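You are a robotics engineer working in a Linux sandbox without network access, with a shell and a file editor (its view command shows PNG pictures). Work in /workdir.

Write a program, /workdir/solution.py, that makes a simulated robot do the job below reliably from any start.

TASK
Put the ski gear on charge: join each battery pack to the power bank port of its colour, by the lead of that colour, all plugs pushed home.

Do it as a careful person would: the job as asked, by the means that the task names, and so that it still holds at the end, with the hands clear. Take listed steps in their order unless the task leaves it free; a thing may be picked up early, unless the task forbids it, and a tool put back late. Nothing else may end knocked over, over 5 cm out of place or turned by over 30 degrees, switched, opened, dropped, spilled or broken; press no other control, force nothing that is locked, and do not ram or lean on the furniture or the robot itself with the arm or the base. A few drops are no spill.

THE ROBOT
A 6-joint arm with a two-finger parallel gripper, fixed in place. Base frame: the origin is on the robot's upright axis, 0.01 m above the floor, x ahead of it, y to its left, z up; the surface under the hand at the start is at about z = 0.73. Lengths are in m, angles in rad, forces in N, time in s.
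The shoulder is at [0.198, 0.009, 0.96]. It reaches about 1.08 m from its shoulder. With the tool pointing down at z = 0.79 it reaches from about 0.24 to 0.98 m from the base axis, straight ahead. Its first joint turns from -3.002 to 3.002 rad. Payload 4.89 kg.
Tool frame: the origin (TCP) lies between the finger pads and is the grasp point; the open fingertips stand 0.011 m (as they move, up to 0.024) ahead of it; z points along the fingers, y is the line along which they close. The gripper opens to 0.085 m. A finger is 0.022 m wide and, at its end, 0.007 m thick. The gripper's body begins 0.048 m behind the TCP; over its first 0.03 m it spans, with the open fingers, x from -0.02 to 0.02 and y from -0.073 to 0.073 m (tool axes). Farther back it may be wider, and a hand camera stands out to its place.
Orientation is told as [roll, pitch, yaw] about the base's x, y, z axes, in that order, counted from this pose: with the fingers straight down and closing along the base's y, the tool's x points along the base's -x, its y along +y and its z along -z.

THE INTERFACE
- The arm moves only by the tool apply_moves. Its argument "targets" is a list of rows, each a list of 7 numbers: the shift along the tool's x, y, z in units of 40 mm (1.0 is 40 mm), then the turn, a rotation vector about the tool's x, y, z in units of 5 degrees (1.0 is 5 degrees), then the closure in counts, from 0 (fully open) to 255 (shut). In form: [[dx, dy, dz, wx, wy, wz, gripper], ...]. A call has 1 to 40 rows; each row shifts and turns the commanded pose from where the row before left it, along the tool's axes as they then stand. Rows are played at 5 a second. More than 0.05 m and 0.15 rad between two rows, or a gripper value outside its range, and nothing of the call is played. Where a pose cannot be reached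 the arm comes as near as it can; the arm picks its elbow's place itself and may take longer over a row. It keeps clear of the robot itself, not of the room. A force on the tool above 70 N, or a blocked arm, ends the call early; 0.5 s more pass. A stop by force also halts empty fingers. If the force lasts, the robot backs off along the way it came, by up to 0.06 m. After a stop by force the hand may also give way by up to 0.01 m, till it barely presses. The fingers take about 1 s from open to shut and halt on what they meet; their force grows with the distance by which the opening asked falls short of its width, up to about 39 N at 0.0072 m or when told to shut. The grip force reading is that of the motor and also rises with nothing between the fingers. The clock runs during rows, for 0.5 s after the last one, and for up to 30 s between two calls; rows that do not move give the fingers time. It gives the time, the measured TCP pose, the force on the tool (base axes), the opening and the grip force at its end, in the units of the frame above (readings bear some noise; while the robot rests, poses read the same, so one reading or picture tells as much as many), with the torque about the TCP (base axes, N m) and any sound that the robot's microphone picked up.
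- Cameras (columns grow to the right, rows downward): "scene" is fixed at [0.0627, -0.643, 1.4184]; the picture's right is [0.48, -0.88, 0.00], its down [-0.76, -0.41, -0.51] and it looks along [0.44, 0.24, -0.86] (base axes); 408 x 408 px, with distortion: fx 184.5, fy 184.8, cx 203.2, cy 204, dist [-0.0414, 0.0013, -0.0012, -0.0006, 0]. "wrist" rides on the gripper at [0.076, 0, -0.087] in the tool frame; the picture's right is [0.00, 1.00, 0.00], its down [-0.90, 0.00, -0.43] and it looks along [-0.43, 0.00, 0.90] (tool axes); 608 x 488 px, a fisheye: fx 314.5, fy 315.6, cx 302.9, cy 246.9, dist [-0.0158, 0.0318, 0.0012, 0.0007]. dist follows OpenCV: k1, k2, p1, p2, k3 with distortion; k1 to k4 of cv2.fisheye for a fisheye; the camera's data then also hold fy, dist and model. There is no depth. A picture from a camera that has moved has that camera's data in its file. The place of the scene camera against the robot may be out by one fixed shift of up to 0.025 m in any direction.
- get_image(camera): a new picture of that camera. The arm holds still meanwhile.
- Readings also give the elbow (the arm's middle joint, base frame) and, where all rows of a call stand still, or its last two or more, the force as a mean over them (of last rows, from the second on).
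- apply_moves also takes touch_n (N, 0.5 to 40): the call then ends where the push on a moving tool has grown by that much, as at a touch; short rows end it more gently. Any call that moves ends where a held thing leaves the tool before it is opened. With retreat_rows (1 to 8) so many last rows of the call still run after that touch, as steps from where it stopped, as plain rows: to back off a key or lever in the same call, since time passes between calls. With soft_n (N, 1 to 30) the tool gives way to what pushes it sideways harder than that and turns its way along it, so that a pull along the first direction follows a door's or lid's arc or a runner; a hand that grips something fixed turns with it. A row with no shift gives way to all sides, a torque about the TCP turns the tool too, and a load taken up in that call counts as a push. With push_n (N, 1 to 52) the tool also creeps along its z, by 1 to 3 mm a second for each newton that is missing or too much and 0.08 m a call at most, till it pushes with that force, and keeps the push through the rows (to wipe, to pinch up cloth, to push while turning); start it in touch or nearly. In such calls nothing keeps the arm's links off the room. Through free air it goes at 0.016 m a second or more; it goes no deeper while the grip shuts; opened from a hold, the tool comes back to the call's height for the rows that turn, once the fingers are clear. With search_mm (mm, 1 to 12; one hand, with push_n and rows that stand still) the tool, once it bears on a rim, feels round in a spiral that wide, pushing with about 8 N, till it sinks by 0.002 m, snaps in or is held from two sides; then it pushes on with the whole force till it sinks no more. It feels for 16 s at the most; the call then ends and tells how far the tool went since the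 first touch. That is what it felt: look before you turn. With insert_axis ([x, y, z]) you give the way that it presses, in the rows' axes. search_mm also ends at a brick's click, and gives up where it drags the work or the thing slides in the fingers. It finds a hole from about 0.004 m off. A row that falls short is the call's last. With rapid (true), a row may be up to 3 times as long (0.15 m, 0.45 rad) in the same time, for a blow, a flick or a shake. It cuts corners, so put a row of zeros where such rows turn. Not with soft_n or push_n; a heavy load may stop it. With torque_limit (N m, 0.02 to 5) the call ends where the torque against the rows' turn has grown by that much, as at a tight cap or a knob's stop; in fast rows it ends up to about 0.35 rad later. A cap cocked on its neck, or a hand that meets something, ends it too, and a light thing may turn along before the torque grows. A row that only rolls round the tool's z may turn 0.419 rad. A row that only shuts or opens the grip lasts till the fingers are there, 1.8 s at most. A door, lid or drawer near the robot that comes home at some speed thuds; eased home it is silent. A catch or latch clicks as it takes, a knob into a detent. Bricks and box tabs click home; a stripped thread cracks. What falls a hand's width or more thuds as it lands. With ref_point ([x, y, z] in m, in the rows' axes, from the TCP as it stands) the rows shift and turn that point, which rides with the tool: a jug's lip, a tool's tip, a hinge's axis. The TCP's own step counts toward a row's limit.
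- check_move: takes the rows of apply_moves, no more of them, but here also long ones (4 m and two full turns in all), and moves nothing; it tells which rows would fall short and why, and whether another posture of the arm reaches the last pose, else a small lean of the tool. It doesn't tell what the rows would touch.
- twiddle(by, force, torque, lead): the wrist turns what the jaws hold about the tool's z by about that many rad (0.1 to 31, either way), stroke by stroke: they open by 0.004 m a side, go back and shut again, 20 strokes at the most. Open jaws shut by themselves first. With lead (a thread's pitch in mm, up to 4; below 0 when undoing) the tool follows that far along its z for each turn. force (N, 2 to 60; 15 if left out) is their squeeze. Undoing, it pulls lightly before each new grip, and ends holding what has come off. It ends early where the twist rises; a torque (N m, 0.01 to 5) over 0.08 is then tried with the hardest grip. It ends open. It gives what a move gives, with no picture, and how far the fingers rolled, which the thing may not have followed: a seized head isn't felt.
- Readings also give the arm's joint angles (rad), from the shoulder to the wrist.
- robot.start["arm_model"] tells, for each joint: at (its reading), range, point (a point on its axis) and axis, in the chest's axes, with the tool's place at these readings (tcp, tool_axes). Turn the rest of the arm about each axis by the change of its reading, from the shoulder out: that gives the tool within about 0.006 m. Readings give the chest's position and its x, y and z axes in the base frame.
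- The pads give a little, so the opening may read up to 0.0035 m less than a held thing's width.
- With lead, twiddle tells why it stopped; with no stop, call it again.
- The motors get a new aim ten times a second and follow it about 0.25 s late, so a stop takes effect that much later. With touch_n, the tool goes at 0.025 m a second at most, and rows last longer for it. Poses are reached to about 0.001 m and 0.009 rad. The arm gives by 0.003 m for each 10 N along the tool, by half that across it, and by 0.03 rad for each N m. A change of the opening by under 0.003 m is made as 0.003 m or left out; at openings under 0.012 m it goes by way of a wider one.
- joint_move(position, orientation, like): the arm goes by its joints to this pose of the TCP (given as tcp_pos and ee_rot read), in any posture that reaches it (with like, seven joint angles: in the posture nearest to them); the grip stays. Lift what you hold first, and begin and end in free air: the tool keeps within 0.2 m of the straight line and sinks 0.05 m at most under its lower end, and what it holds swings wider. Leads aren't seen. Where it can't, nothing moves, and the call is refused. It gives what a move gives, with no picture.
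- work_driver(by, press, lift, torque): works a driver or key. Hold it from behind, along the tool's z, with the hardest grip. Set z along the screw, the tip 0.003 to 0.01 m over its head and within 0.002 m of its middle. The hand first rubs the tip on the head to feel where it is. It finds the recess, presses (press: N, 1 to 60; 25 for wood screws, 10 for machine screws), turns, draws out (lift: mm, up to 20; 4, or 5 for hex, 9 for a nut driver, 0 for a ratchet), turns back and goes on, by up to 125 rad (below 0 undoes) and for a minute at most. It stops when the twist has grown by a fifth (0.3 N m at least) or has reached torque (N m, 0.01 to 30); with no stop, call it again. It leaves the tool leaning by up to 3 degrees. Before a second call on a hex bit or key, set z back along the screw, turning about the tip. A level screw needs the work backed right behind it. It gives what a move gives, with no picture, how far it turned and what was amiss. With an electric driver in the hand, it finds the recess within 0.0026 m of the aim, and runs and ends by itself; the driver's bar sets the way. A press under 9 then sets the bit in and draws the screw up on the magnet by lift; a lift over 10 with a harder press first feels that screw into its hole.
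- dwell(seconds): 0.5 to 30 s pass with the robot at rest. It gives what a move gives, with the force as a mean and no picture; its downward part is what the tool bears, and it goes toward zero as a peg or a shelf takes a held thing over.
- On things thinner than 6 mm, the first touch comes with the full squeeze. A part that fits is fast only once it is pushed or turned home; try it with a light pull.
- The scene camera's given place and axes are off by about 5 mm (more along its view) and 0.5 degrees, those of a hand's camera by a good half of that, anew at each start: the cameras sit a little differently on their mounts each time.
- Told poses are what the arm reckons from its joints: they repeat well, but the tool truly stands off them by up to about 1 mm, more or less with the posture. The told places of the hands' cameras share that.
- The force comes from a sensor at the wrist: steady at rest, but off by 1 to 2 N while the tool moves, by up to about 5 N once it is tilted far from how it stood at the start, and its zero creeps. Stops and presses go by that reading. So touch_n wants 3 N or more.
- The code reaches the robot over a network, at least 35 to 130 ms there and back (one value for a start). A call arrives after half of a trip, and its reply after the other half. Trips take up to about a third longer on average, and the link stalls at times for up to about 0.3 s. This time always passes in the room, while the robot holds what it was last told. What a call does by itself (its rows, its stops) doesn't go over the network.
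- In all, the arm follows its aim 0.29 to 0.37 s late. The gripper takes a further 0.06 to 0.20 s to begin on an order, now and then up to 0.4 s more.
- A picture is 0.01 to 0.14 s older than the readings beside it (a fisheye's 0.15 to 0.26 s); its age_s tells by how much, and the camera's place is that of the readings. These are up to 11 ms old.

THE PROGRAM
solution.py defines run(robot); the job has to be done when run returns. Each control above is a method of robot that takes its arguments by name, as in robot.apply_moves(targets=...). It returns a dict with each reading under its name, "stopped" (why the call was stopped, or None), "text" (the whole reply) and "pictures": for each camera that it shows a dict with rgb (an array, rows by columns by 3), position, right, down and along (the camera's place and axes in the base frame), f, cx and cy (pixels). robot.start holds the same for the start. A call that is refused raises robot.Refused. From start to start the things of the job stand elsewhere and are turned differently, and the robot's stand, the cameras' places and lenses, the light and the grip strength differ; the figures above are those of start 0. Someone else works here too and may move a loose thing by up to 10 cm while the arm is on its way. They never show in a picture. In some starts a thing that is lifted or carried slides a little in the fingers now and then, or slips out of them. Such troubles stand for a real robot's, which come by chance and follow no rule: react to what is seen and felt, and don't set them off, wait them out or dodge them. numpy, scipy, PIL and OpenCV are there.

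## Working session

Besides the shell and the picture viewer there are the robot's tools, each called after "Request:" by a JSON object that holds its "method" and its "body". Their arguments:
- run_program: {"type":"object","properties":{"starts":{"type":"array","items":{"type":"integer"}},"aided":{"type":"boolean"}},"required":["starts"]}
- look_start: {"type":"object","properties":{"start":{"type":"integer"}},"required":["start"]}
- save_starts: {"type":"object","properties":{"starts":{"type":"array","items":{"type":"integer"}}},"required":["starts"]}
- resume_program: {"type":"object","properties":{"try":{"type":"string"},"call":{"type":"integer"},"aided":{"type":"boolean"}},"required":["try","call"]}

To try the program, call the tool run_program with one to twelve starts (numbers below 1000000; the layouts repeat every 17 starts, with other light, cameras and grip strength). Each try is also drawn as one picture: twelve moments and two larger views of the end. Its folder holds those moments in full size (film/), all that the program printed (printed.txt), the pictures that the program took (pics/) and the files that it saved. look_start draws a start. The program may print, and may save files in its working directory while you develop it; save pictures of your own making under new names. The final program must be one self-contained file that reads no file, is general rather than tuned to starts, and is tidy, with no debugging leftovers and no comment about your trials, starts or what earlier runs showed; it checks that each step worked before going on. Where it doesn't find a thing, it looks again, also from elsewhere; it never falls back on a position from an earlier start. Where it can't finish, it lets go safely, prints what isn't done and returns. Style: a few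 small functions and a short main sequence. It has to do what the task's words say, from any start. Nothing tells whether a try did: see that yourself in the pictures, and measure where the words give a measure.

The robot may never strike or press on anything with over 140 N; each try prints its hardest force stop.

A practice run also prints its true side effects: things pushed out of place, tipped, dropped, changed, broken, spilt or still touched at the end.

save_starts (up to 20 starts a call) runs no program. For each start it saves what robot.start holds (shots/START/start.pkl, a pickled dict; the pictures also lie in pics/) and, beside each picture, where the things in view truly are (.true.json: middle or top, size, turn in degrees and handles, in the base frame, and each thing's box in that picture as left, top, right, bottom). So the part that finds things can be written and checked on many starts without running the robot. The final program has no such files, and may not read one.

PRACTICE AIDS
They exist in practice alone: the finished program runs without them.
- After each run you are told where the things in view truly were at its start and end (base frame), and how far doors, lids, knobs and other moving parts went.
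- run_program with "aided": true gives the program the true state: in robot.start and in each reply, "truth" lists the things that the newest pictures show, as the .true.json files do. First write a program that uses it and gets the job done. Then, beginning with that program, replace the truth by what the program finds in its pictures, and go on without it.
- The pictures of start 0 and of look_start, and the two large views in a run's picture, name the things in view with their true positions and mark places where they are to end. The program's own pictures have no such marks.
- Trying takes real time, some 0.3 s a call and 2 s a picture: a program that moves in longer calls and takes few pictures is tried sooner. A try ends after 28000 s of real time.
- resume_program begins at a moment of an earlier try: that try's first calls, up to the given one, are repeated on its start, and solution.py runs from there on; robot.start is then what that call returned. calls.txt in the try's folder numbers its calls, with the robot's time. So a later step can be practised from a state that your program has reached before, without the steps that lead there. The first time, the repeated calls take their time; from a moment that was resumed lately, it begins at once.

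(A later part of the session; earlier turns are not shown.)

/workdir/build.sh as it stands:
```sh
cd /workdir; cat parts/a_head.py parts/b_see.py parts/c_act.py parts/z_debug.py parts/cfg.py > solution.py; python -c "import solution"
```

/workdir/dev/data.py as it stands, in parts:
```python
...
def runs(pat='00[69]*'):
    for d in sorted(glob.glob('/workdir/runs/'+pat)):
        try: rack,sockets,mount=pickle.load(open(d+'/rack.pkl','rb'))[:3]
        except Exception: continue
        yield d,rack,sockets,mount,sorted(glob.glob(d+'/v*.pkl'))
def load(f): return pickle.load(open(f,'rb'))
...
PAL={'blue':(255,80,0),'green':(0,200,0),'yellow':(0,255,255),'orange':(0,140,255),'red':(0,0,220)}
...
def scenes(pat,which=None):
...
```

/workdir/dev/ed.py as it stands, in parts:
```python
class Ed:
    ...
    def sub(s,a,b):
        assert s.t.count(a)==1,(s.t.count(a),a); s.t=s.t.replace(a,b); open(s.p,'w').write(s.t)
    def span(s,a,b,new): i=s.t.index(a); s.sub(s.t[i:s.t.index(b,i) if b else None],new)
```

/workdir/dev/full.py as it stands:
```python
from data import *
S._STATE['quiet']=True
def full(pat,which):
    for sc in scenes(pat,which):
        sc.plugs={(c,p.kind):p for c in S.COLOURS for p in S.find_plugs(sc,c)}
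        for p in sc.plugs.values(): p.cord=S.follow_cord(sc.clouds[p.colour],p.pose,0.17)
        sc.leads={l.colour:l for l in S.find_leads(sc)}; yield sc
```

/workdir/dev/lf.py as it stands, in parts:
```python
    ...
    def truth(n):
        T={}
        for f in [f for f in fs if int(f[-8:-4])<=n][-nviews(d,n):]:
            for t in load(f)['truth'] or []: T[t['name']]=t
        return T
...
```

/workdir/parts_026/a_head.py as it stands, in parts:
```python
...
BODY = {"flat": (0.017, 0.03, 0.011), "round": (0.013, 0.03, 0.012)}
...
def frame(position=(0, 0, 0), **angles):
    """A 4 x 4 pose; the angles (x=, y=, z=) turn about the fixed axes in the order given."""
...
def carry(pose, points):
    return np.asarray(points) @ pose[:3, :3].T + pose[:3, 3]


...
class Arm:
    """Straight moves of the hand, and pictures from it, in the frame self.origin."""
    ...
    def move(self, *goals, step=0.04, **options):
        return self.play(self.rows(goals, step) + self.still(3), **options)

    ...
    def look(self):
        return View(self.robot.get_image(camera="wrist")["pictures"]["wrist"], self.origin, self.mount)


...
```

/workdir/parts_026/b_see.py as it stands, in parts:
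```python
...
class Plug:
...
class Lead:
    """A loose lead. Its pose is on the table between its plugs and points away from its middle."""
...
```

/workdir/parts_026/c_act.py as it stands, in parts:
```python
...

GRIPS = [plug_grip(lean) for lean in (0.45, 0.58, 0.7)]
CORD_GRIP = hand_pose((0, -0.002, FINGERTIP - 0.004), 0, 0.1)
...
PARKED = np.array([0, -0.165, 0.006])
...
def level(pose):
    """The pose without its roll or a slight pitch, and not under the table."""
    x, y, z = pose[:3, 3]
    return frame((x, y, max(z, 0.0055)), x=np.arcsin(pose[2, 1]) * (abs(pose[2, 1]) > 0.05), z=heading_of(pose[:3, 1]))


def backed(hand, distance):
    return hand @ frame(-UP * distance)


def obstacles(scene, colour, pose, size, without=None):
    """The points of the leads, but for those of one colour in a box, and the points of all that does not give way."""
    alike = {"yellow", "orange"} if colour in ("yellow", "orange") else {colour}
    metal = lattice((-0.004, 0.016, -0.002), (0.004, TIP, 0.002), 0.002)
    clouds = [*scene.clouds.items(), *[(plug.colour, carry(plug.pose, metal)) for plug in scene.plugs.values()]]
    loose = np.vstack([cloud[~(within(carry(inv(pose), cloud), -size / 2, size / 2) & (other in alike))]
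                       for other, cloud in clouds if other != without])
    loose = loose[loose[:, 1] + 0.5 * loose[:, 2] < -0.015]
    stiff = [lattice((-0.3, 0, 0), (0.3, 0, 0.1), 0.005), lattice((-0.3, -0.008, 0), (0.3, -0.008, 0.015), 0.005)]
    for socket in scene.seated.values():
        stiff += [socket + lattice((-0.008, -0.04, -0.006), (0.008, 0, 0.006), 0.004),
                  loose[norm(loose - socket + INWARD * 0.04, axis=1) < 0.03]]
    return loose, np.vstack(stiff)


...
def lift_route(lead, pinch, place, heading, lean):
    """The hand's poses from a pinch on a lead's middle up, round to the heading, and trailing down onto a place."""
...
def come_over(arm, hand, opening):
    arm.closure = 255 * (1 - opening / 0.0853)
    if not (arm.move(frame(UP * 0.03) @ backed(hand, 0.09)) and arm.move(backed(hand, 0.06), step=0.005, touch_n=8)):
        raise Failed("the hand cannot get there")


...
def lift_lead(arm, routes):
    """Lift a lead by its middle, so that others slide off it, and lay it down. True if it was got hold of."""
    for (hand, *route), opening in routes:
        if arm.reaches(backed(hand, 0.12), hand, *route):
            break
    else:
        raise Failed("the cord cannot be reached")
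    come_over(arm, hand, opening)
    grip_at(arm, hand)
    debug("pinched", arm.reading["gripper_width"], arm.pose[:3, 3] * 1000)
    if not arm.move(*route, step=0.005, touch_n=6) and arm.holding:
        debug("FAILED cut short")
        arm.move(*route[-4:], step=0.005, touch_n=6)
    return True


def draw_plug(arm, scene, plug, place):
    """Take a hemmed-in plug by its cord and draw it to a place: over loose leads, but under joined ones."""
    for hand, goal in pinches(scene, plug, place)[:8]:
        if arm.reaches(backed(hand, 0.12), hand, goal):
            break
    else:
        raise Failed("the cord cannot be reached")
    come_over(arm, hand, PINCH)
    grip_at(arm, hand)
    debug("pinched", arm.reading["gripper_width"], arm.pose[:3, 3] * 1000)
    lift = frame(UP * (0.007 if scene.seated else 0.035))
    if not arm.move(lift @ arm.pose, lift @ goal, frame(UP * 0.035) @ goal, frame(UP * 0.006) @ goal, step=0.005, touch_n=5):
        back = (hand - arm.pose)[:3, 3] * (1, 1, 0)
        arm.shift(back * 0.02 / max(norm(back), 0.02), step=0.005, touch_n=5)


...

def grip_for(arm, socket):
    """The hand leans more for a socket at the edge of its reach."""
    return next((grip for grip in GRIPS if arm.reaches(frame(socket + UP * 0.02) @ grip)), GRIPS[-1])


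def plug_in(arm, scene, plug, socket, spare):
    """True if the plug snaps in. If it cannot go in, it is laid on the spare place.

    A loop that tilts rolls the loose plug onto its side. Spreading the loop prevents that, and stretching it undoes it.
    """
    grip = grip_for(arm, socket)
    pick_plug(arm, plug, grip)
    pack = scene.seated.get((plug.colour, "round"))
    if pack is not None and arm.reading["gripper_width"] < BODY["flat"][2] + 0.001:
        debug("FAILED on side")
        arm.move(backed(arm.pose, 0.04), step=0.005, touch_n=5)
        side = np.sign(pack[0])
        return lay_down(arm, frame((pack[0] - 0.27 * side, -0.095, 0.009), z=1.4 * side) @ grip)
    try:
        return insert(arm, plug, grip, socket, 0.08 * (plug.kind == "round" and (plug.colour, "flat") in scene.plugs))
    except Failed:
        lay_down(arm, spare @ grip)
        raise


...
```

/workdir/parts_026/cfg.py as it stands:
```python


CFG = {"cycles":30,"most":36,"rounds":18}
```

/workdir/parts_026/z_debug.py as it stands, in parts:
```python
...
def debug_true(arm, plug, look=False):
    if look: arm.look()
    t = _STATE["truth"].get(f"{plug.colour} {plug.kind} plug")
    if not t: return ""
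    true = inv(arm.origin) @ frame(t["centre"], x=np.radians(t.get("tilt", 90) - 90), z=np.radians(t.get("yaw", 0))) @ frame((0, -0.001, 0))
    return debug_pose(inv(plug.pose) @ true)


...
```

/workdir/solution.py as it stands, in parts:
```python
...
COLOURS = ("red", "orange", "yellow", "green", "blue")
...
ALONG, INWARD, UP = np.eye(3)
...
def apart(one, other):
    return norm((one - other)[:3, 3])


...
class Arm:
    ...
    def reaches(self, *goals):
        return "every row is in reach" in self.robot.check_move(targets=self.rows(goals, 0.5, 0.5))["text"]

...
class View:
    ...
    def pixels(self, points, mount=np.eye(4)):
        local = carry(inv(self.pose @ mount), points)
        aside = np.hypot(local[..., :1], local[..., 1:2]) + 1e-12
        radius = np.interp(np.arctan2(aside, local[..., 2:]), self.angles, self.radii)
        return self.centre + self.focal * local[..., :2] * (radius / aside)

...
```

Request:
{"method": "resume_program", "body": {"try": "026_start35", "call": 96, "aided": true}}

```text
start 35: the program ran to its end; ended at 212 s after 9 calls; force stops 0; side effects: gear lead red usb on the floor; gear lead red dc on the floor; picture: runs/029_start35/film.png
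truly, at the start (base frame, m): red charging lead middle [0.553, -0.497, 0.734]; red flat plug middle [0.583, -0.594, 0.737], turned -176.0 degrees; red round plug middle [0.537, -0.597, 0.738], turned -176.0 degrees; orange charging lead middle [0.737, -0.543, 0.734]; orange flat plug middle [0.725, -0.644, 0.737], turned 160.0 degrees; orange round plug middle [0.681, -0.629, 0.738], turned 160.0 degrees; yellow charging lead middle [0.462, -0.506, 0.734]; yellow flat plug middle [0.496, -0.601, 0.737], turned -173.0 degrees; yellow round plug middle [0.451, -0.607, 0.738], turned -173.0 degrees; blue charging lead middle [0.364, -0.52, 0.735]; blue flat plug middle [0.375, -0.621, 0.737], turned 174.0 degrees; blue round plug middle [0.329, -0.616, 0.738], turned 174.0 degrees; green charging lead middle [0.355, -0.458, 0.735]; green flat plug middle [0.302, -0.545, 0.738], turned 134.0 degrees; green round plug middle [0.268, -0.512, 0.738], turned 135.0 degrees
truly, at the end (base frame, m): red charging lead middle [0.613, -0.403, -0.004]; red flat plug middle [0.64, -0.301, -0.003], turned -36.0 degrees; red round plug middle [0.678, -0.335, -0.002], turned -12.0 degrees; orange charging lead middle [0.722, -0.434, 0.73]; orange flat plug middle [0.691, -0.532, 0.737], turned -4.0 degrees; orange round plug middle [0.739, -0.531, 0.738], turned -6.0 degrees; yellow charging lead middle [0.462, -0.506, 0.734]; yellow flat plug middle [0.496, -0.601, 0.737], turned -173.0 degrees; yellow round plug middle [0.451, -0.607, 0.738], turned -173.0 degrees; blue charging lead middle [0.364, -0.52, 0.735]; blue flat plug middle [0.375, -0.621, 0.737], turned 174.0 degrees; blue round plug middle [0.329, -0.616, 0.738], turned 174.0 degrees; green charging lead middle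 [0.355, -0.458, 0.735]; green flat plug middle [0.302, -0.545, 0.738], turned 134.0 degrees; green round plug middle [0.268, -0.512, 0.738], turned 135.0 degrees; nougat middle [0.87, -0.537, 0.742], turned -92.0 degrees
208.4  [-141.2 -333.4 3.7][-0. -0. 90.] ['[ 8.6 164.7 0.6][ 0. 0. -175.]', '[-20.7 45.4 29. ][ 40. 0. 163.]']
210.2 thud [-141.3 -333.5 3.7][-0. -0. 90.] ['[ 6. -58.5 -738.4][ 2. 0. 153.]', '[ -38.7 -23.2 -738.4][ 0. 0. 178.]']
211.4 thud [-141.3 -333.5 3.7][-0. -0. 90.] ['[ -3.1 -57.4 -739.4][ 0. 0. 149.]', '[ -44.3 -26.7 -738.4][ 0. 0. 173.]']
```

View /workdir/runs/029_start35/h.png

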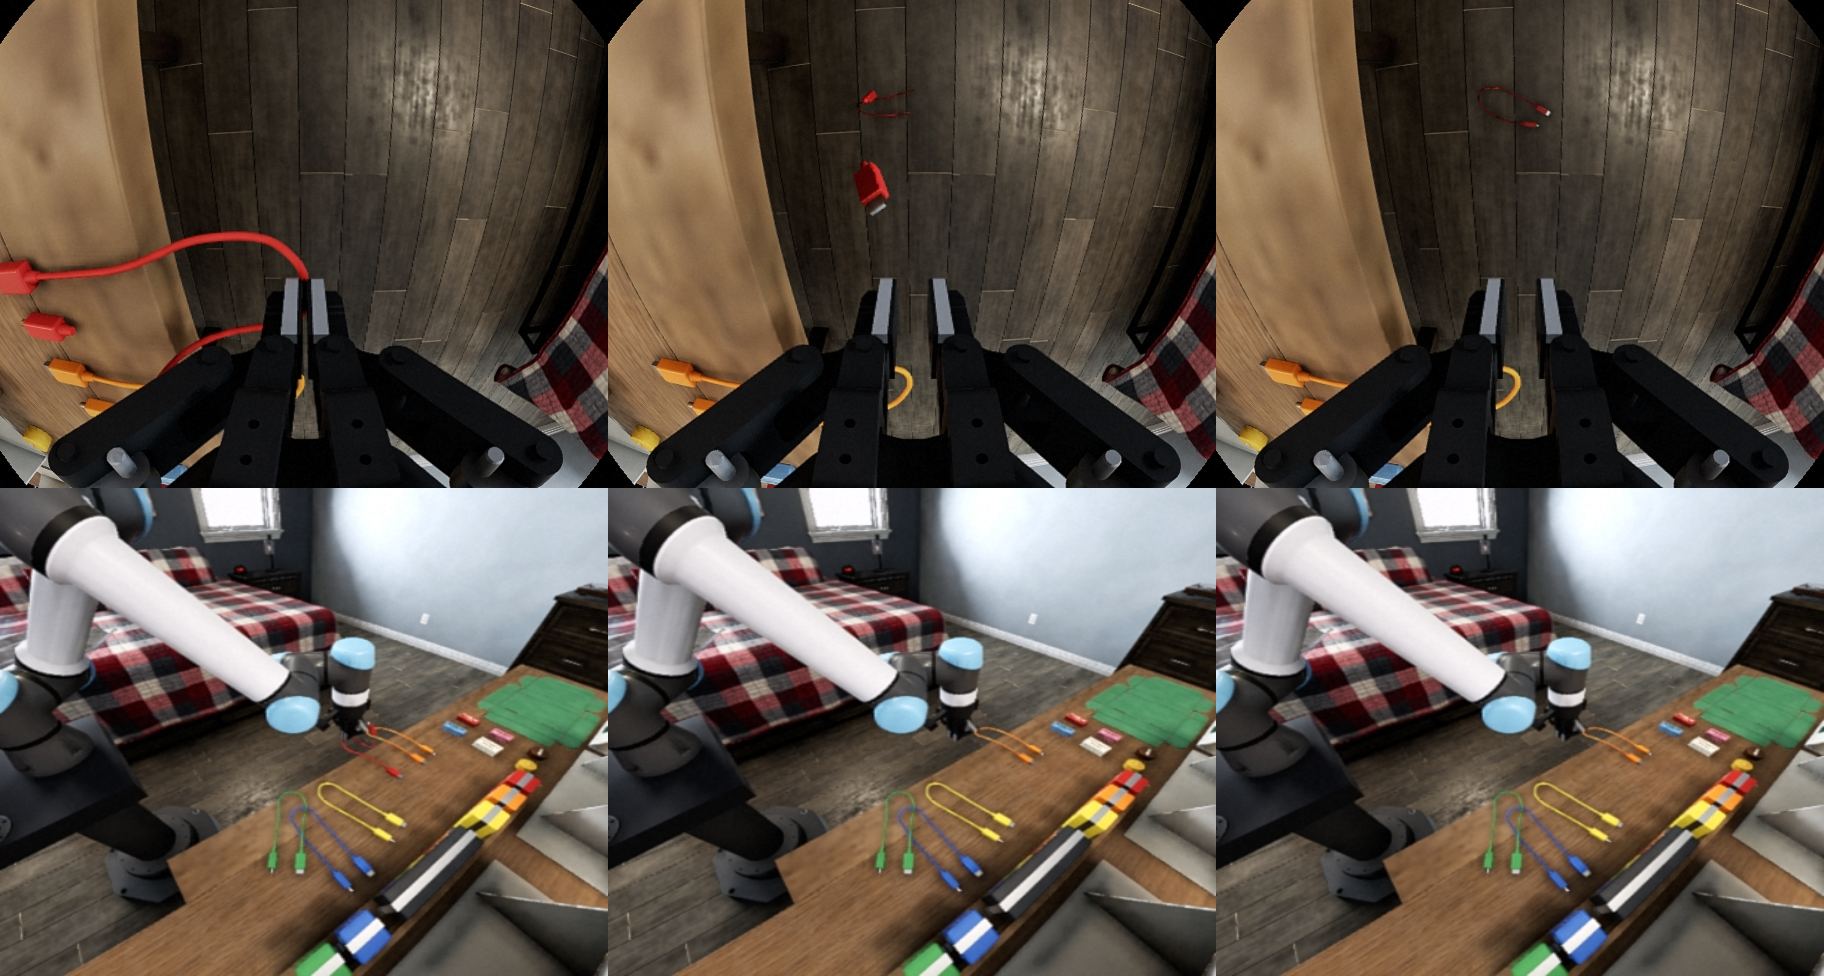

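```bash
cd /workdir/dev && cat > jump.py <<'E'
from data import *
from multiprocessing import Pool
def one(a):
    d,rack,sockets,mount,fs=a
    L=open(d+'/log.txt').read().split('\n')
    touch=[int(re.match(r'\[(\d+)',l)[1]) for l in L if re.match(r'\[\d+\] +(down|push|held|before|after|FAILED repress)',l)]
    last={};out=[]
    for f in fs:
        n=int(f[-8:-4])
        for t in load(f)['truth'] or []:
            if 'lead' in t['name'] or 'centre' not in t: continue
            p=S.carry(np.linalg.inv(rack),t['centre'])*1000
            if t['name'] in last:
                m,q=last[t['name']]
                if np.linalg.norm(p-q)>8 and not any(m<=k<=n for k in touch): out.append(f"{m}-{n} {t['name']} {q.round()} {(p-q).round()}")
            last[t['name']]=(n,p)
    return d.split('/')[-1],out
with Pool(2) as P:
    for d,out in P.imap(one,list(runs(sys.argv[1]))):
        if out: print(d,*out[:6],sep='\n   ')
E
time python jump.py '02[156]*'; python lf.py '02[56]*'
```

```text
021_start12
   332-338 green flat plug [  63. -100.   60.] [ 63. -68. -53.]
   361-366 green flat plug [  63. -101.   59.] [ 76. -60. -52.]
   389-395 green flat plug [  63. -100.   59.] [ 68. -71. -52.]
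   418-423 green flat plug [ 63. -99.  58.] [ 80. -65. -51.]
021_start7
   374-380 green flat plug [  63. -100.   59.] [ 57. -71. -51.]
   403-408 green flat plug [ 63. -98.  59.] [ 61. -62. -50.]
   430-436 green flat plug [ 63. -99.  59.] [ 54. -72. -51.]
   459-464 green flat plug [ 64. -98.  59.] [ 56. -64. -50.]
   858-863 green flat plug [ 63. -99.  59.] [ 23. -57. -51.]
   885-890 green flat plug [  62. -100.   59.] [ 20. -58. -51.]
025_start10
   770-775 red flat plug [  -6. -100.   61.] [ -2. -81. -55.]
   770-775 orange flat plug [ -93. -214.    8.] [-21. -17.  -2.]
   995-1000 orange flat plug [-41. -99.  60.] [ -8. -71. -46.]
   995-1000 orange round plug [-328. -135.    7.] [19. -5.  0.]
   1022-1027 orange flat plug [ -41. -100.   61.] [ 43. -74. -50.]
   1022-1027 orange round plug [-303. -139.    7.] [23. 25.  2.]
025_start5
   947-947 carousel post [440.  38.  78.] [164.   1.   0.]
026_start44
   956-961 yellow flat plug [  37. -163.    7.] [-14. -11.  -3.]
   956-961 yellow round plug [  29. -103.   60.] [-46. -65. -55.]
026_start50
   516-521 orange flat plug [-73. -98.  56.] [-31. -66. -52.]
0 [ 516. -596.] o:45,+2>-94,+13 g:46,-13>52,-13 b:45,+5>81,+15 r:47,+6>-70,+18 y:-- y:-- y:-- y:--
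10 [ 438. -659.] y:46,-0>-56,-5 b:46,+1>-45,+5 g:46,-2>49,-11 o:48,+10>-87,+8 b:45,+3>78,+22 b:81,+2>68,-8 b:68,-1>74,+13 r:-- r:-- r:-- r:--
11 [ 405. -767.] o:46,+0>-32,-3 r:46,-1>-84,-6 y:46,+2>-58,+0 g:45,+1>70,+9 b:45,+12>66,+14
12 [ 477. -770.] o:46,-1>-64,-12 r:46,-1>-83,-9 y:46,-0>-52,-12 b:46,+2>65,+3 g:46,+0>49,+3
13 [ 498. -671.] o:46,+2>-61,-2 b:47,+2>63,+4 g:46,-0>48,+3 r:46,+1>-95,+6 y:38,-2>-58,-22
15 [ 457. -587.] o:46,-1>-58,-12 r:46,-2>-40,-2 y:46,-0>-59,-12 b:46,-1>37,-4Z g:45,-1>45,-1
3 [ 366. -757.] o:46,-0>-64,-3 r:47,-2>-32,-7 y:51,+10>-57,-21 b:38,-27>52,+14 g:47,+0>44,+4
4 [ 416. -614.] o:46,-0>-31,-7 y:45,+0>-67,-4 b:46,+3>41,+13 r:46,+1>-63,+7 g:46,+1>60,+8 g:60,+6>77,+13
5 [ 404. -583.] o:46,-2>-52,-23 y:46,+5>-43,-6 r:46,+1>-87,+12 b:46,-11>58,-17 g:61,+2>24,+41 g:47,+29>82,-5
6 [ 403. -661.] o:46,+2>-67,-5 r:46,-1>-90,-5 y:46,+0>-58,-5 b:51,+14>75,+18 g:66,+6>59,+3
34 [ 517. -596.] o:45,-1>-67,-16 g:46,-14>54,-13 b:47,+4>70,+23 r:47,+6>-59,+13 y:92,-5>-36,-20
35 [ 519. -635.] o:46,-0>-48,-5 r:46,-2>66,+129 y:45,-0>-47,-8 g:47,+1>36,+2Z b:41,-1>82,+14
36 [ 449. -761.] o:45,+0>-53,-5 r:47,+1>-68,+2 y:46,-0>-51,-8 b:42,-1>73,+5 o:53,-3>-77,-14 y:52,-3>-88,+10 g:47,+15>68,+10
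38 [ 417. -613.] o:46,-1>-65,-5 y:45,-0>-66,-4 b:46,+2>22,+7 r:46,+0>-36,+4 g:46,-2>44,-1 b:23,+5>50,+25
39 [ 405. -582.] o:45,+2>-60,-1 y:46,+4>-58,-3 r:46,-1>-87,-6 y:58,+1>-72,-7 b:46,-10>77,-15 g:62,+3>-35,+21 g:41,+14>62,-3 o:60,+47>-57,-28 y:69,-10>-64,-21 y:67,-7>-90,+2 o:-- r:101,+20>-49,+20
40 [ 402. -662.] o:46,-1>-49,-8 r:46,+3>-78,+22 y:46,-1>-46,-10 b:51,+13>82,+14 g:68,+6>47,+3
41 [ 437. -640.] y:47,-1>-50,-9 b:45,+1>60,+8 r:46,-4>-38,-9 o:46,-0>-28,-18 g:45,+0>45,+4
42 [ 462. -689.] b:46,+2>57,+4 y:46,-0>-62,-7 o:46,+1>27,+1Z r:59,+20>-85,-10 o:29,+7>-59,-34 g:45,+0>75,+2
44 [ 438. -660.] y:46,-0>-34,-6 o:48,+9>87,+4 b:46,-1>42,-6 o:87,-3>-84,-7 r:-- y:35,-1>-94,+7 r:-- r:46,-1>-37,-58S r:69,-32>-47,+6 g:46,+1>60,+4 y:93,+1>78,+4 y:79,+3>-72,-2
45 [ 404. -768.] o:46,+0>-41,-5 r:46,-1>-84,-7 y:46,+0>-56,-6 g:46,+5>51,+33 b:46,+9>58,+4
48 [ 395. -741.] 
50 [ 405. -637.] g:45,+2>60,+12 b:47,+2>61,+3 y:46,+0>-55,-9 o:46,+3>-76,+8 r:64,+9>-74,+35
real	0m20.661s
user	0m3.333s
sys	0m3.409s
```

```bash
cd /workdir && cat > parts/x4.py <<'E'


def _run(robot):
    arm = Arm(robot)
    arm.origin, sockets, arm.mount = _pickle.load(open("/workdir/runs/026_start35/rack.pkl", "rb"))
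    arm.closure = 255.0
    pinch = frame((-0.0588, -0.2529, 0.0032), z=np.radians(-65))
    lead = Lead("red", [], frame((-0.0912, -0.0911, 0), z=np.radians(9)), None, False)
    route = lift_route(lead, pinch, frame((-0.14, PARKED[1], 0)), np.pi / 2, 0)[1:]
    for i in range(12):
        if i: arm.move(*route[-5:-1][::-1], step=0.005, touch_n=6)
        arm.move(*route[-5 if i else -2:], step=0.005, touch_n=6)
        arm.look()
        print(i, arm.reading["gripper_width"], arm.sounds, [debug_true(arm, Plug("red", k, frame((arm.pose @ inv(CORD_GRIP))[:3, 3]))) for k in BODY])
        if not arm.holding: break
E
cat parts/a_head.py parts/b_see.py parts/c_act.py parts/z_debug.py parts/cfg.py parts/x4.py > solution.py; awk -F'[][]' '$2>=990 && $2<=1003' runs/025_start0/log.txt | cut -c1-200; grep -l "HEARD thud" runs/*/log.txt
```

```text
[990] |picture wrist
[990] bend red 11.07 24.27
[990] scene 9
[990] == red flat 0.07984 [ -37.1 -135.8 5.8][ 1. -1. -47.] crowd 1466 true [-0.4 1.5 0.6][ -0. -1. -179.]
[990] shift red flat [ -37.1 -135.8 5.8][ 1. -1. -47.] to [ -97.1 -125. ] crowd 1466
[990] cord [660, 453, 243, 36, 17, 20, 24, 33, 38, 41, 43, 43, 38, 36, 35, 36, 38, 40, 42, 44, 46, 48, 50, 52, 54]
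[992] |apply_moves 12  t 1890 [0.6885, -0.2699, 0.8733] F [-0.3, -0.7, -0.2] w 0.014 0.1
[993] |apply_moves 15 {'touch_n': 8} t 1894 [0.6857, -0.2716, 0.8131] F [0.1, -0.2, 0.4] w 0.014 0
[994] |apply_moves 15 {'touch_n': 5} t 1897 [0.6811, -0.2744, 0.7585] F [-0.3, -0.6, 0.2] w 0.014 0.1
[994] down [-0.08 -0.34 -4.49] False [0.43 0.52 0.2 ]
[995] |apply_moves 6  t 1899 [0.6816, -0.2756, 0.7549] F [0.1, -1.1, 2.6] w 0.014 0.1
[995] bottom [ 0.02  0.93 -0.88] [0.21 0.88 2.2 ]
[996] |apply_moves 4  t 1901 [0.6816, -0.2756, 0.7549] F [0.4, -1.3, 2.8] w 0.014 0
[997] |apply_moves 4  t 1902 [0.6816, -0.2756, 0.7549] F [0.2, -1.3, 2.6] w 0.014 0
[998] |apply_moves 4  t 1904 [0.6816, -0.2756, 0.7549] F [0.1, -0.4, 0.6] w 0.014 0
[999] |apply_moves 3  t 1906 [0.6816, -0.2756, 0.7549] F [0.2, -0.5, 0.3] w 0.0029 38.8
[999] pinched 0.0029 [ -84.23 -171.82   25.33]
[1000] |apply_moves 27 {'touch_n': 5} t 1912 [0.6909, -0.261, 0.7623] F [-0.9, -2.4, 0.2] w 0.0029 38.4
[1001] |apply_moves 3  t 1913 [0.691, -0.2611, 0.761] F [-0.7, -1.7, 0.2] w 0.013 0.1
[1002] |apply_moves 26 {'touch_n': 6} t 1919 [0.6894, -0.2548, 0.8714] F [-0.3, -0.6, -0.9] w 0.013 0.1 heard: thud
[1002] HEARD thud
[1003] |apply_moves 8  t 1922 [0.8648, -0.2978, 0.9337] F [-0.6, -0.7, -0.9] w 0.018 0
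runs/015_start4/log.txt
runs/015_start6/log.txt
runs/016_start4/log.txt
runs/017_start16/log.txt
runs/025_start0/log.txt
runs/026_start35/log.txt
runs/029_start35/log.txt
```

Request:
{"method": "resume_program", "body": {"try": "026_start35", "call": 95, "aided": true}}

```text
start 35: the program ran to its end; ended at 537 s after 58 calls; force stops 0; side effects: gear lead red is still touched; picture: runs/030_start35/film.png
truly, at the start (base frame, m): red charging lead middle [0.553, -0.497, 0.734]; red flat plug middle [0.583, -0.594, 0.737], turned -176.0 degrees; red round plug middle [0.537, -0.597, 0.738], turned -176.0 degrees; orange charging lead middle [0.737, -0.543, 0.734]; orange flat plug middle [0.725, -0.644, 0.737], turned 160.0 degrees; orange round plug middle [0.681, -0.629, 0.738], turned 160.0 degrees; yellow charging lead middle [0.462, -0.506, 0.734]; yellow flat plug middle [0.496, -0.601, 0.737], turned -173.0 degrees; yellow round plug middle [0.451, -0.607, 0.738], turned -173.0 degrees; blue charging lead middle [0.364, -0.52, 0.735]; blue flat plug middle [0.375, -0.621, 0.737], turned 174.0 degrees; blue round plug middle [0.329, -0.616, 0.738], turned 174.0 degrees; green charging lead middle [0.355, -0.458, 0.735]; green flat plug middle [0.302, -0.545, 0.738], turned 134.0 degrees; green round plug middle [0.268, -0.512, 0.738], turned 135.0 degrees
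truly, at the end (base frame, m): red charging lead middle [0.631, -0.422, 0.733]; red flat plug middle [0.609, -0.521, 0.737], turned -2.0 degrees; red round plug middle [0.65, -0.52, 0.738], turned -5.0 degrees; orange charging lead middle [0.722, -0.434, 0.73]; orange flat plug middle [0.691, -0.532, 0.737], turned -4.0 degrees; orange round plug middle [0.739, -0.531, 0.738], turned -6.0 degrees; yellow charging lead middle [0.462, -0.506, 0.734]; yellow flat plug middle [0.496, -0.601, 0.737], turned -173.0 degrees; yellow round plug middle [0.451, -0.607, 0.738], turned -173.0 degrees; blue charging lead middle [0.364, -0.52, 0.735]; blue flat plug middle [0.375, -0.621, 0.737], turned 174.0 degrees; blue round plug middle [0.329, -0.616, 0.738], turned 174.0 degrees; green charging lead middle [0.355, -0.458, 0.735]; green flat plug middle [0.302, -0.545, 0.738], turned 134.0 degrees; green round plug middle [0.268, -0.512, 0.738], turned 135.0 degrees; nougat middle [0.87, -0.537, 0.742], turned -92.0 degrees
0 0.002  ['[ 7.5 164.6 0.3][ 0. 0. -175.]', '[-29.2 160.4 1.3][ 0. 0. -180.]']
1 0.002  ['[ 10.8 164.9 -0.6][ 0. 0. -177.]', '[-30.9 160.2 0.4][ 0. 0. -179.]']
2 0.002  ['[ 11.7 165. -1.6][ 0. 0. -177.]', '[-31. 160.2 -0.6][ 0. 0. -180.]']
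3 0.002  ['[ 9.3 164.9 -0.9][ 0. 0. -177.]', '[-31.4 160.3 0.1][ 0. 0. -180.]']
4 0.002  ['[ 9.7 164.9 -1.1][ 0. 0. -176.]', '[-31. 160.3 -0.1][ 0. 0. -179.]']
5 0.002  ['[ 11.1 164.6 -1.5][ 0. 0. -178.]', '[-29.7 161. -0.5][ 0. 0. -180.]']
6 0.002  ['[ 10.8 164.6 -1.4][ 0. 0. -177.]', '[-30.9 159.9 -0.4][ 0. 0. -180.]']
7 0.002  ['[ 9.4 165.1 -0.9][ 0. 0. -177.]', '[-31.3 160.4 0.1][ 0. 0. -180.]']
8 0.002  ['[ 9.1 165.3 -0.1][ 0. 0. -177.]', '[-31.6 160.7 0.9][ 0. 0. -179.]']
9 0.002  ['[ 11.3 164.9 0.1][ 0. 0. -178.]', '[-30.6 161.1 1.1][ 0. 0. -179.]']
10 0.002  ['[ 8.9 165.1 -1.1][ 0. 0. -177.]', '[-32.8 160.4 -0.1][ 0. 0. -179.]']
11 0.002  ['[ 8.9 165. 0.6][ 0. 0. -177.]', '[-31.8 160.3 1.6][ 0. 0. -180.]']
```

```bash
cd /workdir && sh build.sh; cd dev; grep -h "== green flat" ../runs/026_*/log.txt -m1 | cut -c1-110; grep -h "== blue flat" ../runs/026_*/log.txt -m1 | cut -c1-110; for s in 38:344 45:301 39:639; do awk -F'[][]' -v a=${s#*:} '$2>a && $2<=a+5' ../runs/026_start${s%:*}/log.txt | grep "out of" | cut -c1-200; done; python top.py 3 1 '026_start38:297,344' '026_start45:301' '026_start39:567,615,639' '026_start34:299' '026_start40:300' '026_start39:1283'
```

```text
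[299] == green flat 0.07278 [ 146.5 -168.8 5.5][ 2. 1. 63.] crowd 0 true [-0.7 -1.3 -1.4][-2. -1. -1.]
[404] == green flat 0.1068 [ 151.4 -162.9 5.2][ 3. -1. 74.] crowd 0 true [ 0.1 -0.5 -0.9][-3. 1. -0.]
[403] == green flat 0.09924 [ 151. -175.4 5.3][ 4. 3. 73.] crowd 118 true [-0.7 -0.7 -0.7][-4. -3. -2.]
[344] == green flat 0.07942 [ 139.3 -153.9 5.1][ 1. 2. 71.] crowd 0 true [-0.5 0.1 -0.8][-1. -2. -1.]
[615] == green flat 0.2266 [ 152.4 -155.3 5.5][ 2. 4. 69.] crowd 0 true [ 0.4 1.3 -1.1][-2. -4. -1.]
[300] == green flat 0.08719 [ 152.9 -163.4 5.5][ 3. 3. 72.] crowd 0 true [-0.9 -0.6 -0.5][-3. -4. -1.]
[299] == green flat 0.1046 [ 138. -168.7 5.7][ 2. 7. 77.] crowd 0 true [-0.2 -0.7 -1.3][-2. -7. -1.]
[336] == green flat 0.08576 [ 150.6 -176.1 6.5][ 3. 1. 69.] crowd 2 true [ 0.6 -0.2 -0.2][-3. -1. -1.]
[768] == green flat 0.1104 [ 129.8 -170.7 5.4][ 2. 6. 74.] crowd 93 true [-0.5 -0.7 -1.2][-2. -6. -2.]
[301] == green flat 0.08286 [ 140.3 -185.6 5.7][ 3. -2. 69.] crowd 0 true [-0.4 -0.1 -0.1][-3. 2. -0.]
[296] == green flat 0.08248 [ 152. -186.1 4.8][ 4. -0. 73.] crowd 0 true [ 0. 0.4 -0.8][-4. -0. -1.]
[391] == blue flat 0.0745 [ 28.5 -181.  5.4][ 2. 3. 80.] crowd 0 true [-0.8 -1.2 -1.3][-2. -3. -1.]
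[495] == blue flat 0.07172 [ 22.9 -177.7 5.2][ 3. -1. 79.] crowd 24 true [-0.4 -1. -0.8][-3. 1. -1.]
[520] == blue flat 0.08286 [ 36.8 -171.2 5. ][ 1. 4. 75.] crowd 2 true [-1. -2. -0.5][-1. -4. -0.]
[503] == blue flat 0.0749 [ 35.6 -180.8 5.3][ 3. 3. 84.] crowd 46 true [-0.8 -1.3 -0.9][-2. -3. -1.]
[775] == blue flat 0.1058 [ 43.6 -166.8 5.2][ 1. 7. 73.] crowd 0 true [-0.4 -0.1 -0.8][-1. -7. -1.]
[390] == blue flat 0.07756 [ 23.3 -180.3 5.5][ 1. 4. 78.] crowd 14 true [-0.8 -0.1 -0.5][-1. -4. -0.]
[389] == blue flat 0.09022 [ 40.1 -172.2 5.3][ 3. 2. 74.] crowd 0 true [-0.5 -1.3 -0.9][-3. -2. -1.]
[428] == blue flat 0.07848 [ 40.6 -170.8 5.7][ 3. 1. 72.] crowd 135 true [ 1.2 -0.1 0.6][-3. -1. -1.]
[884] == blue flat 0.09876 [ 74.3 -151.1 5.4][-2. 6. 68.] crowd 0 true [-0.7 -0. -0.2][-1. -6. -1.]
[461] == blue flat 0.07853 [ 49.9 -175.1 6.1][ 3. 2. 90.] crowd 0 true [-0.4 -0.5 -0.5][-3. -2. -1.]
[399] == blue flat 0.07726 [ 44.6 -171.2 4.6][ 3. 0. 72.] crowd 0 true [-0.1 0.3 -0.6][-3. -0. -1.]
[347] |apply_moves 16  t 719.4 [0.1209, -0.4877, 0.875] F [-0.7, -0.1, -0.6] w 0.027 0 out of reach, approached as far as the arm can: row 13 (row 13: the arm would meet the rob
[349] |apply_moves 26 {'touch_n': 6} t 721.8 [0.1211, -0.4878, 0.876] F [-0.3, -0.2, -0.4] w 0.0338 0.1 out of reach, approached as far as the arm can: row 1 (row 1: the arm would meet the robot
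[304] |apply_moves 16  t 609.2 [0.1076, -0.6007, 0.874] F [-0.3, -0.5, -0.2] w 0.0269 0 out of reach, approached as far as the arm can: row 13 (row 13: the arm would meet the rob
[306] |apply_moves 26 {'touch_n': 6} t 611.9 [0.1048, -0.5986, 0.8806] F [-0.3, 0.4, -1.5] w 0.0336 0.1 out of reach, approached as far as the arm can: row 3 (row 3: the arm would meet the robot
[642] |apply_moves 15  t 1421 [0.1242, -0.414, 0.8725] F [-0.3, 0.8, -1.6] w 0.0267 0.1 out of reach, approached as far as the arm can: row 12 (row 12: the arm would meet the rob
[644] |apply_moves 26 {'touch_n': 6} t 1424 [0.1212, -0.4036, 0.8955] F [-0.4, 0.4, -2.3] w 0.0336 0.1 out of reach, approached as far as the arm can: row 7 (row 7: the arm would meet the robot
```

View /workdir/dev/a.png

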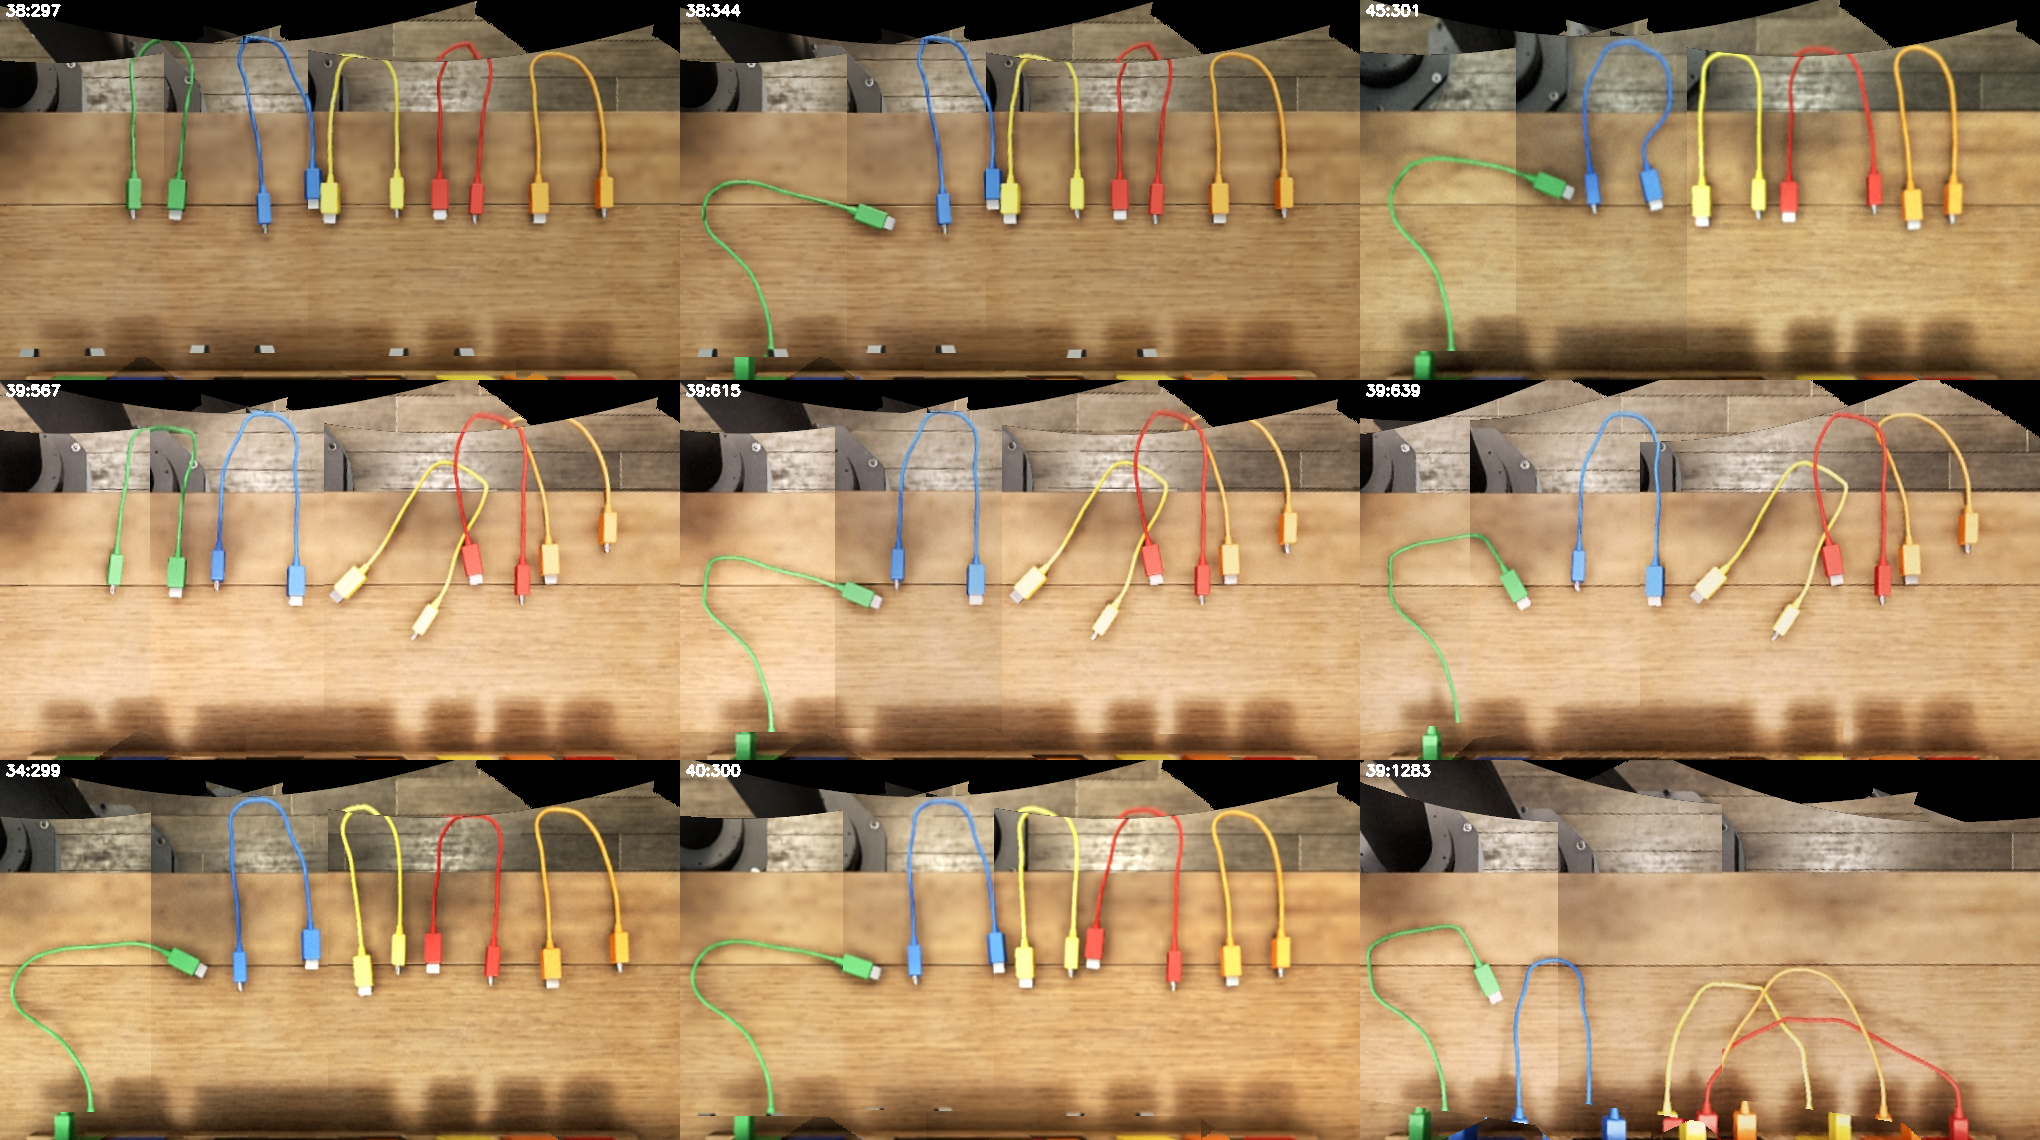

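```bash
cd /workdir/dev && cat > e.py <<'E'
from ed import *
c=Ed('parts/c_act.py')
c.sub('(0.45, 0.58, 0.7)]','(0.45, 0.58, 0.7, 0.3, 0.15)]')
c.sub('''def obstacles(''','''def over(hand):
    return frame(UP * 0.03) @ backed(hand, 0.09)


def obstacles(''')
c.sub('arm.move(frame(UP * 0.03) @ backed(hand, 0.09))','arm.move(over(hand))')
c.sub('arm.reaches(backed(hand, 0.12), hand, *route)','arm.reaches(over(hand), hand, *route)')
c.sub('arm.reaches(backed(hand, 0.12), hand, goal)','arm.reaches(over(hand), hand, goal)')
c.span('def grip_for','def plug_in','''def grip_for(arm, socket, *plugs):
    """A grip with which the arm gets to the plug, if one is given, and to the socket; the lean makes the difference."""
    for grip in GRIPS:
        hands = [level(plug.pose) @ grip for plug in plugs]
        if arm.reaches(*map(over, hands), *hands, frame(socket + UP * 0.02) @ grip):
            return grip
    return None


''')
E
grep -h "|check" ../runs/026_start45/log.txt ../runs/025_start12/log.txt ../runs/026_start34/log.txt | cut -c1-150 | awk 'NR%2==0' | head -20
cat > t1.py <<'E'
from full import *
from solution import *
rows=[]
for run,n in (('026_start44',74),('026_start44',929),('026_start39',378)):
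  for sc in scenes(run,[n]):
    t=sc.truth['yellow','round']; ims=[]
    for v in sorted(sc.views,key=lambda v:apart(v.pose,t))[:5]:
        c=v.pixels(t[:3,3]).astype(int); x0=int(np.clip(c[0]-150,0,608-400)); y0=int(np.clip(c[1]-110,0,300)); sl=np.s_[y0:y0+170,x0:x0+400]
        m=np.dstack([v.unhidden*60]*3).astype(np.uint8)
        for col in COLOURS: m[v.masks[col]]=PAL[col]
        m[v.masks['yellow']&v.masks['orange']]=(255,255,255)
        ims.append(np.vstack([v.rgb[...,::-1].astype(np.uint8)[sl],m[sl]]))
    rows.append(np.hstack(ims))
cv2.imwrite('a.png',np.vstack(rows))
E
python t1.py
```

```text
[46] |check would fall short: row 17, 18 (row 17: joint 3 at its end (1 is at the shoulder); short by 0.002 m and 0.175 rad; another posture of the ar
[45] |check would fall short: row 13 (row 13: joint 3 at its end (1 is at the shoulder); short by 0.018 m and 0.332 rad; another posture of the arm re
[608] |check would fall short: row 2 (row 2: joint 3 at its end (1 is at the shoulder); short by 0.032 m and 0.035 rad; no clear posture reaches the l
```

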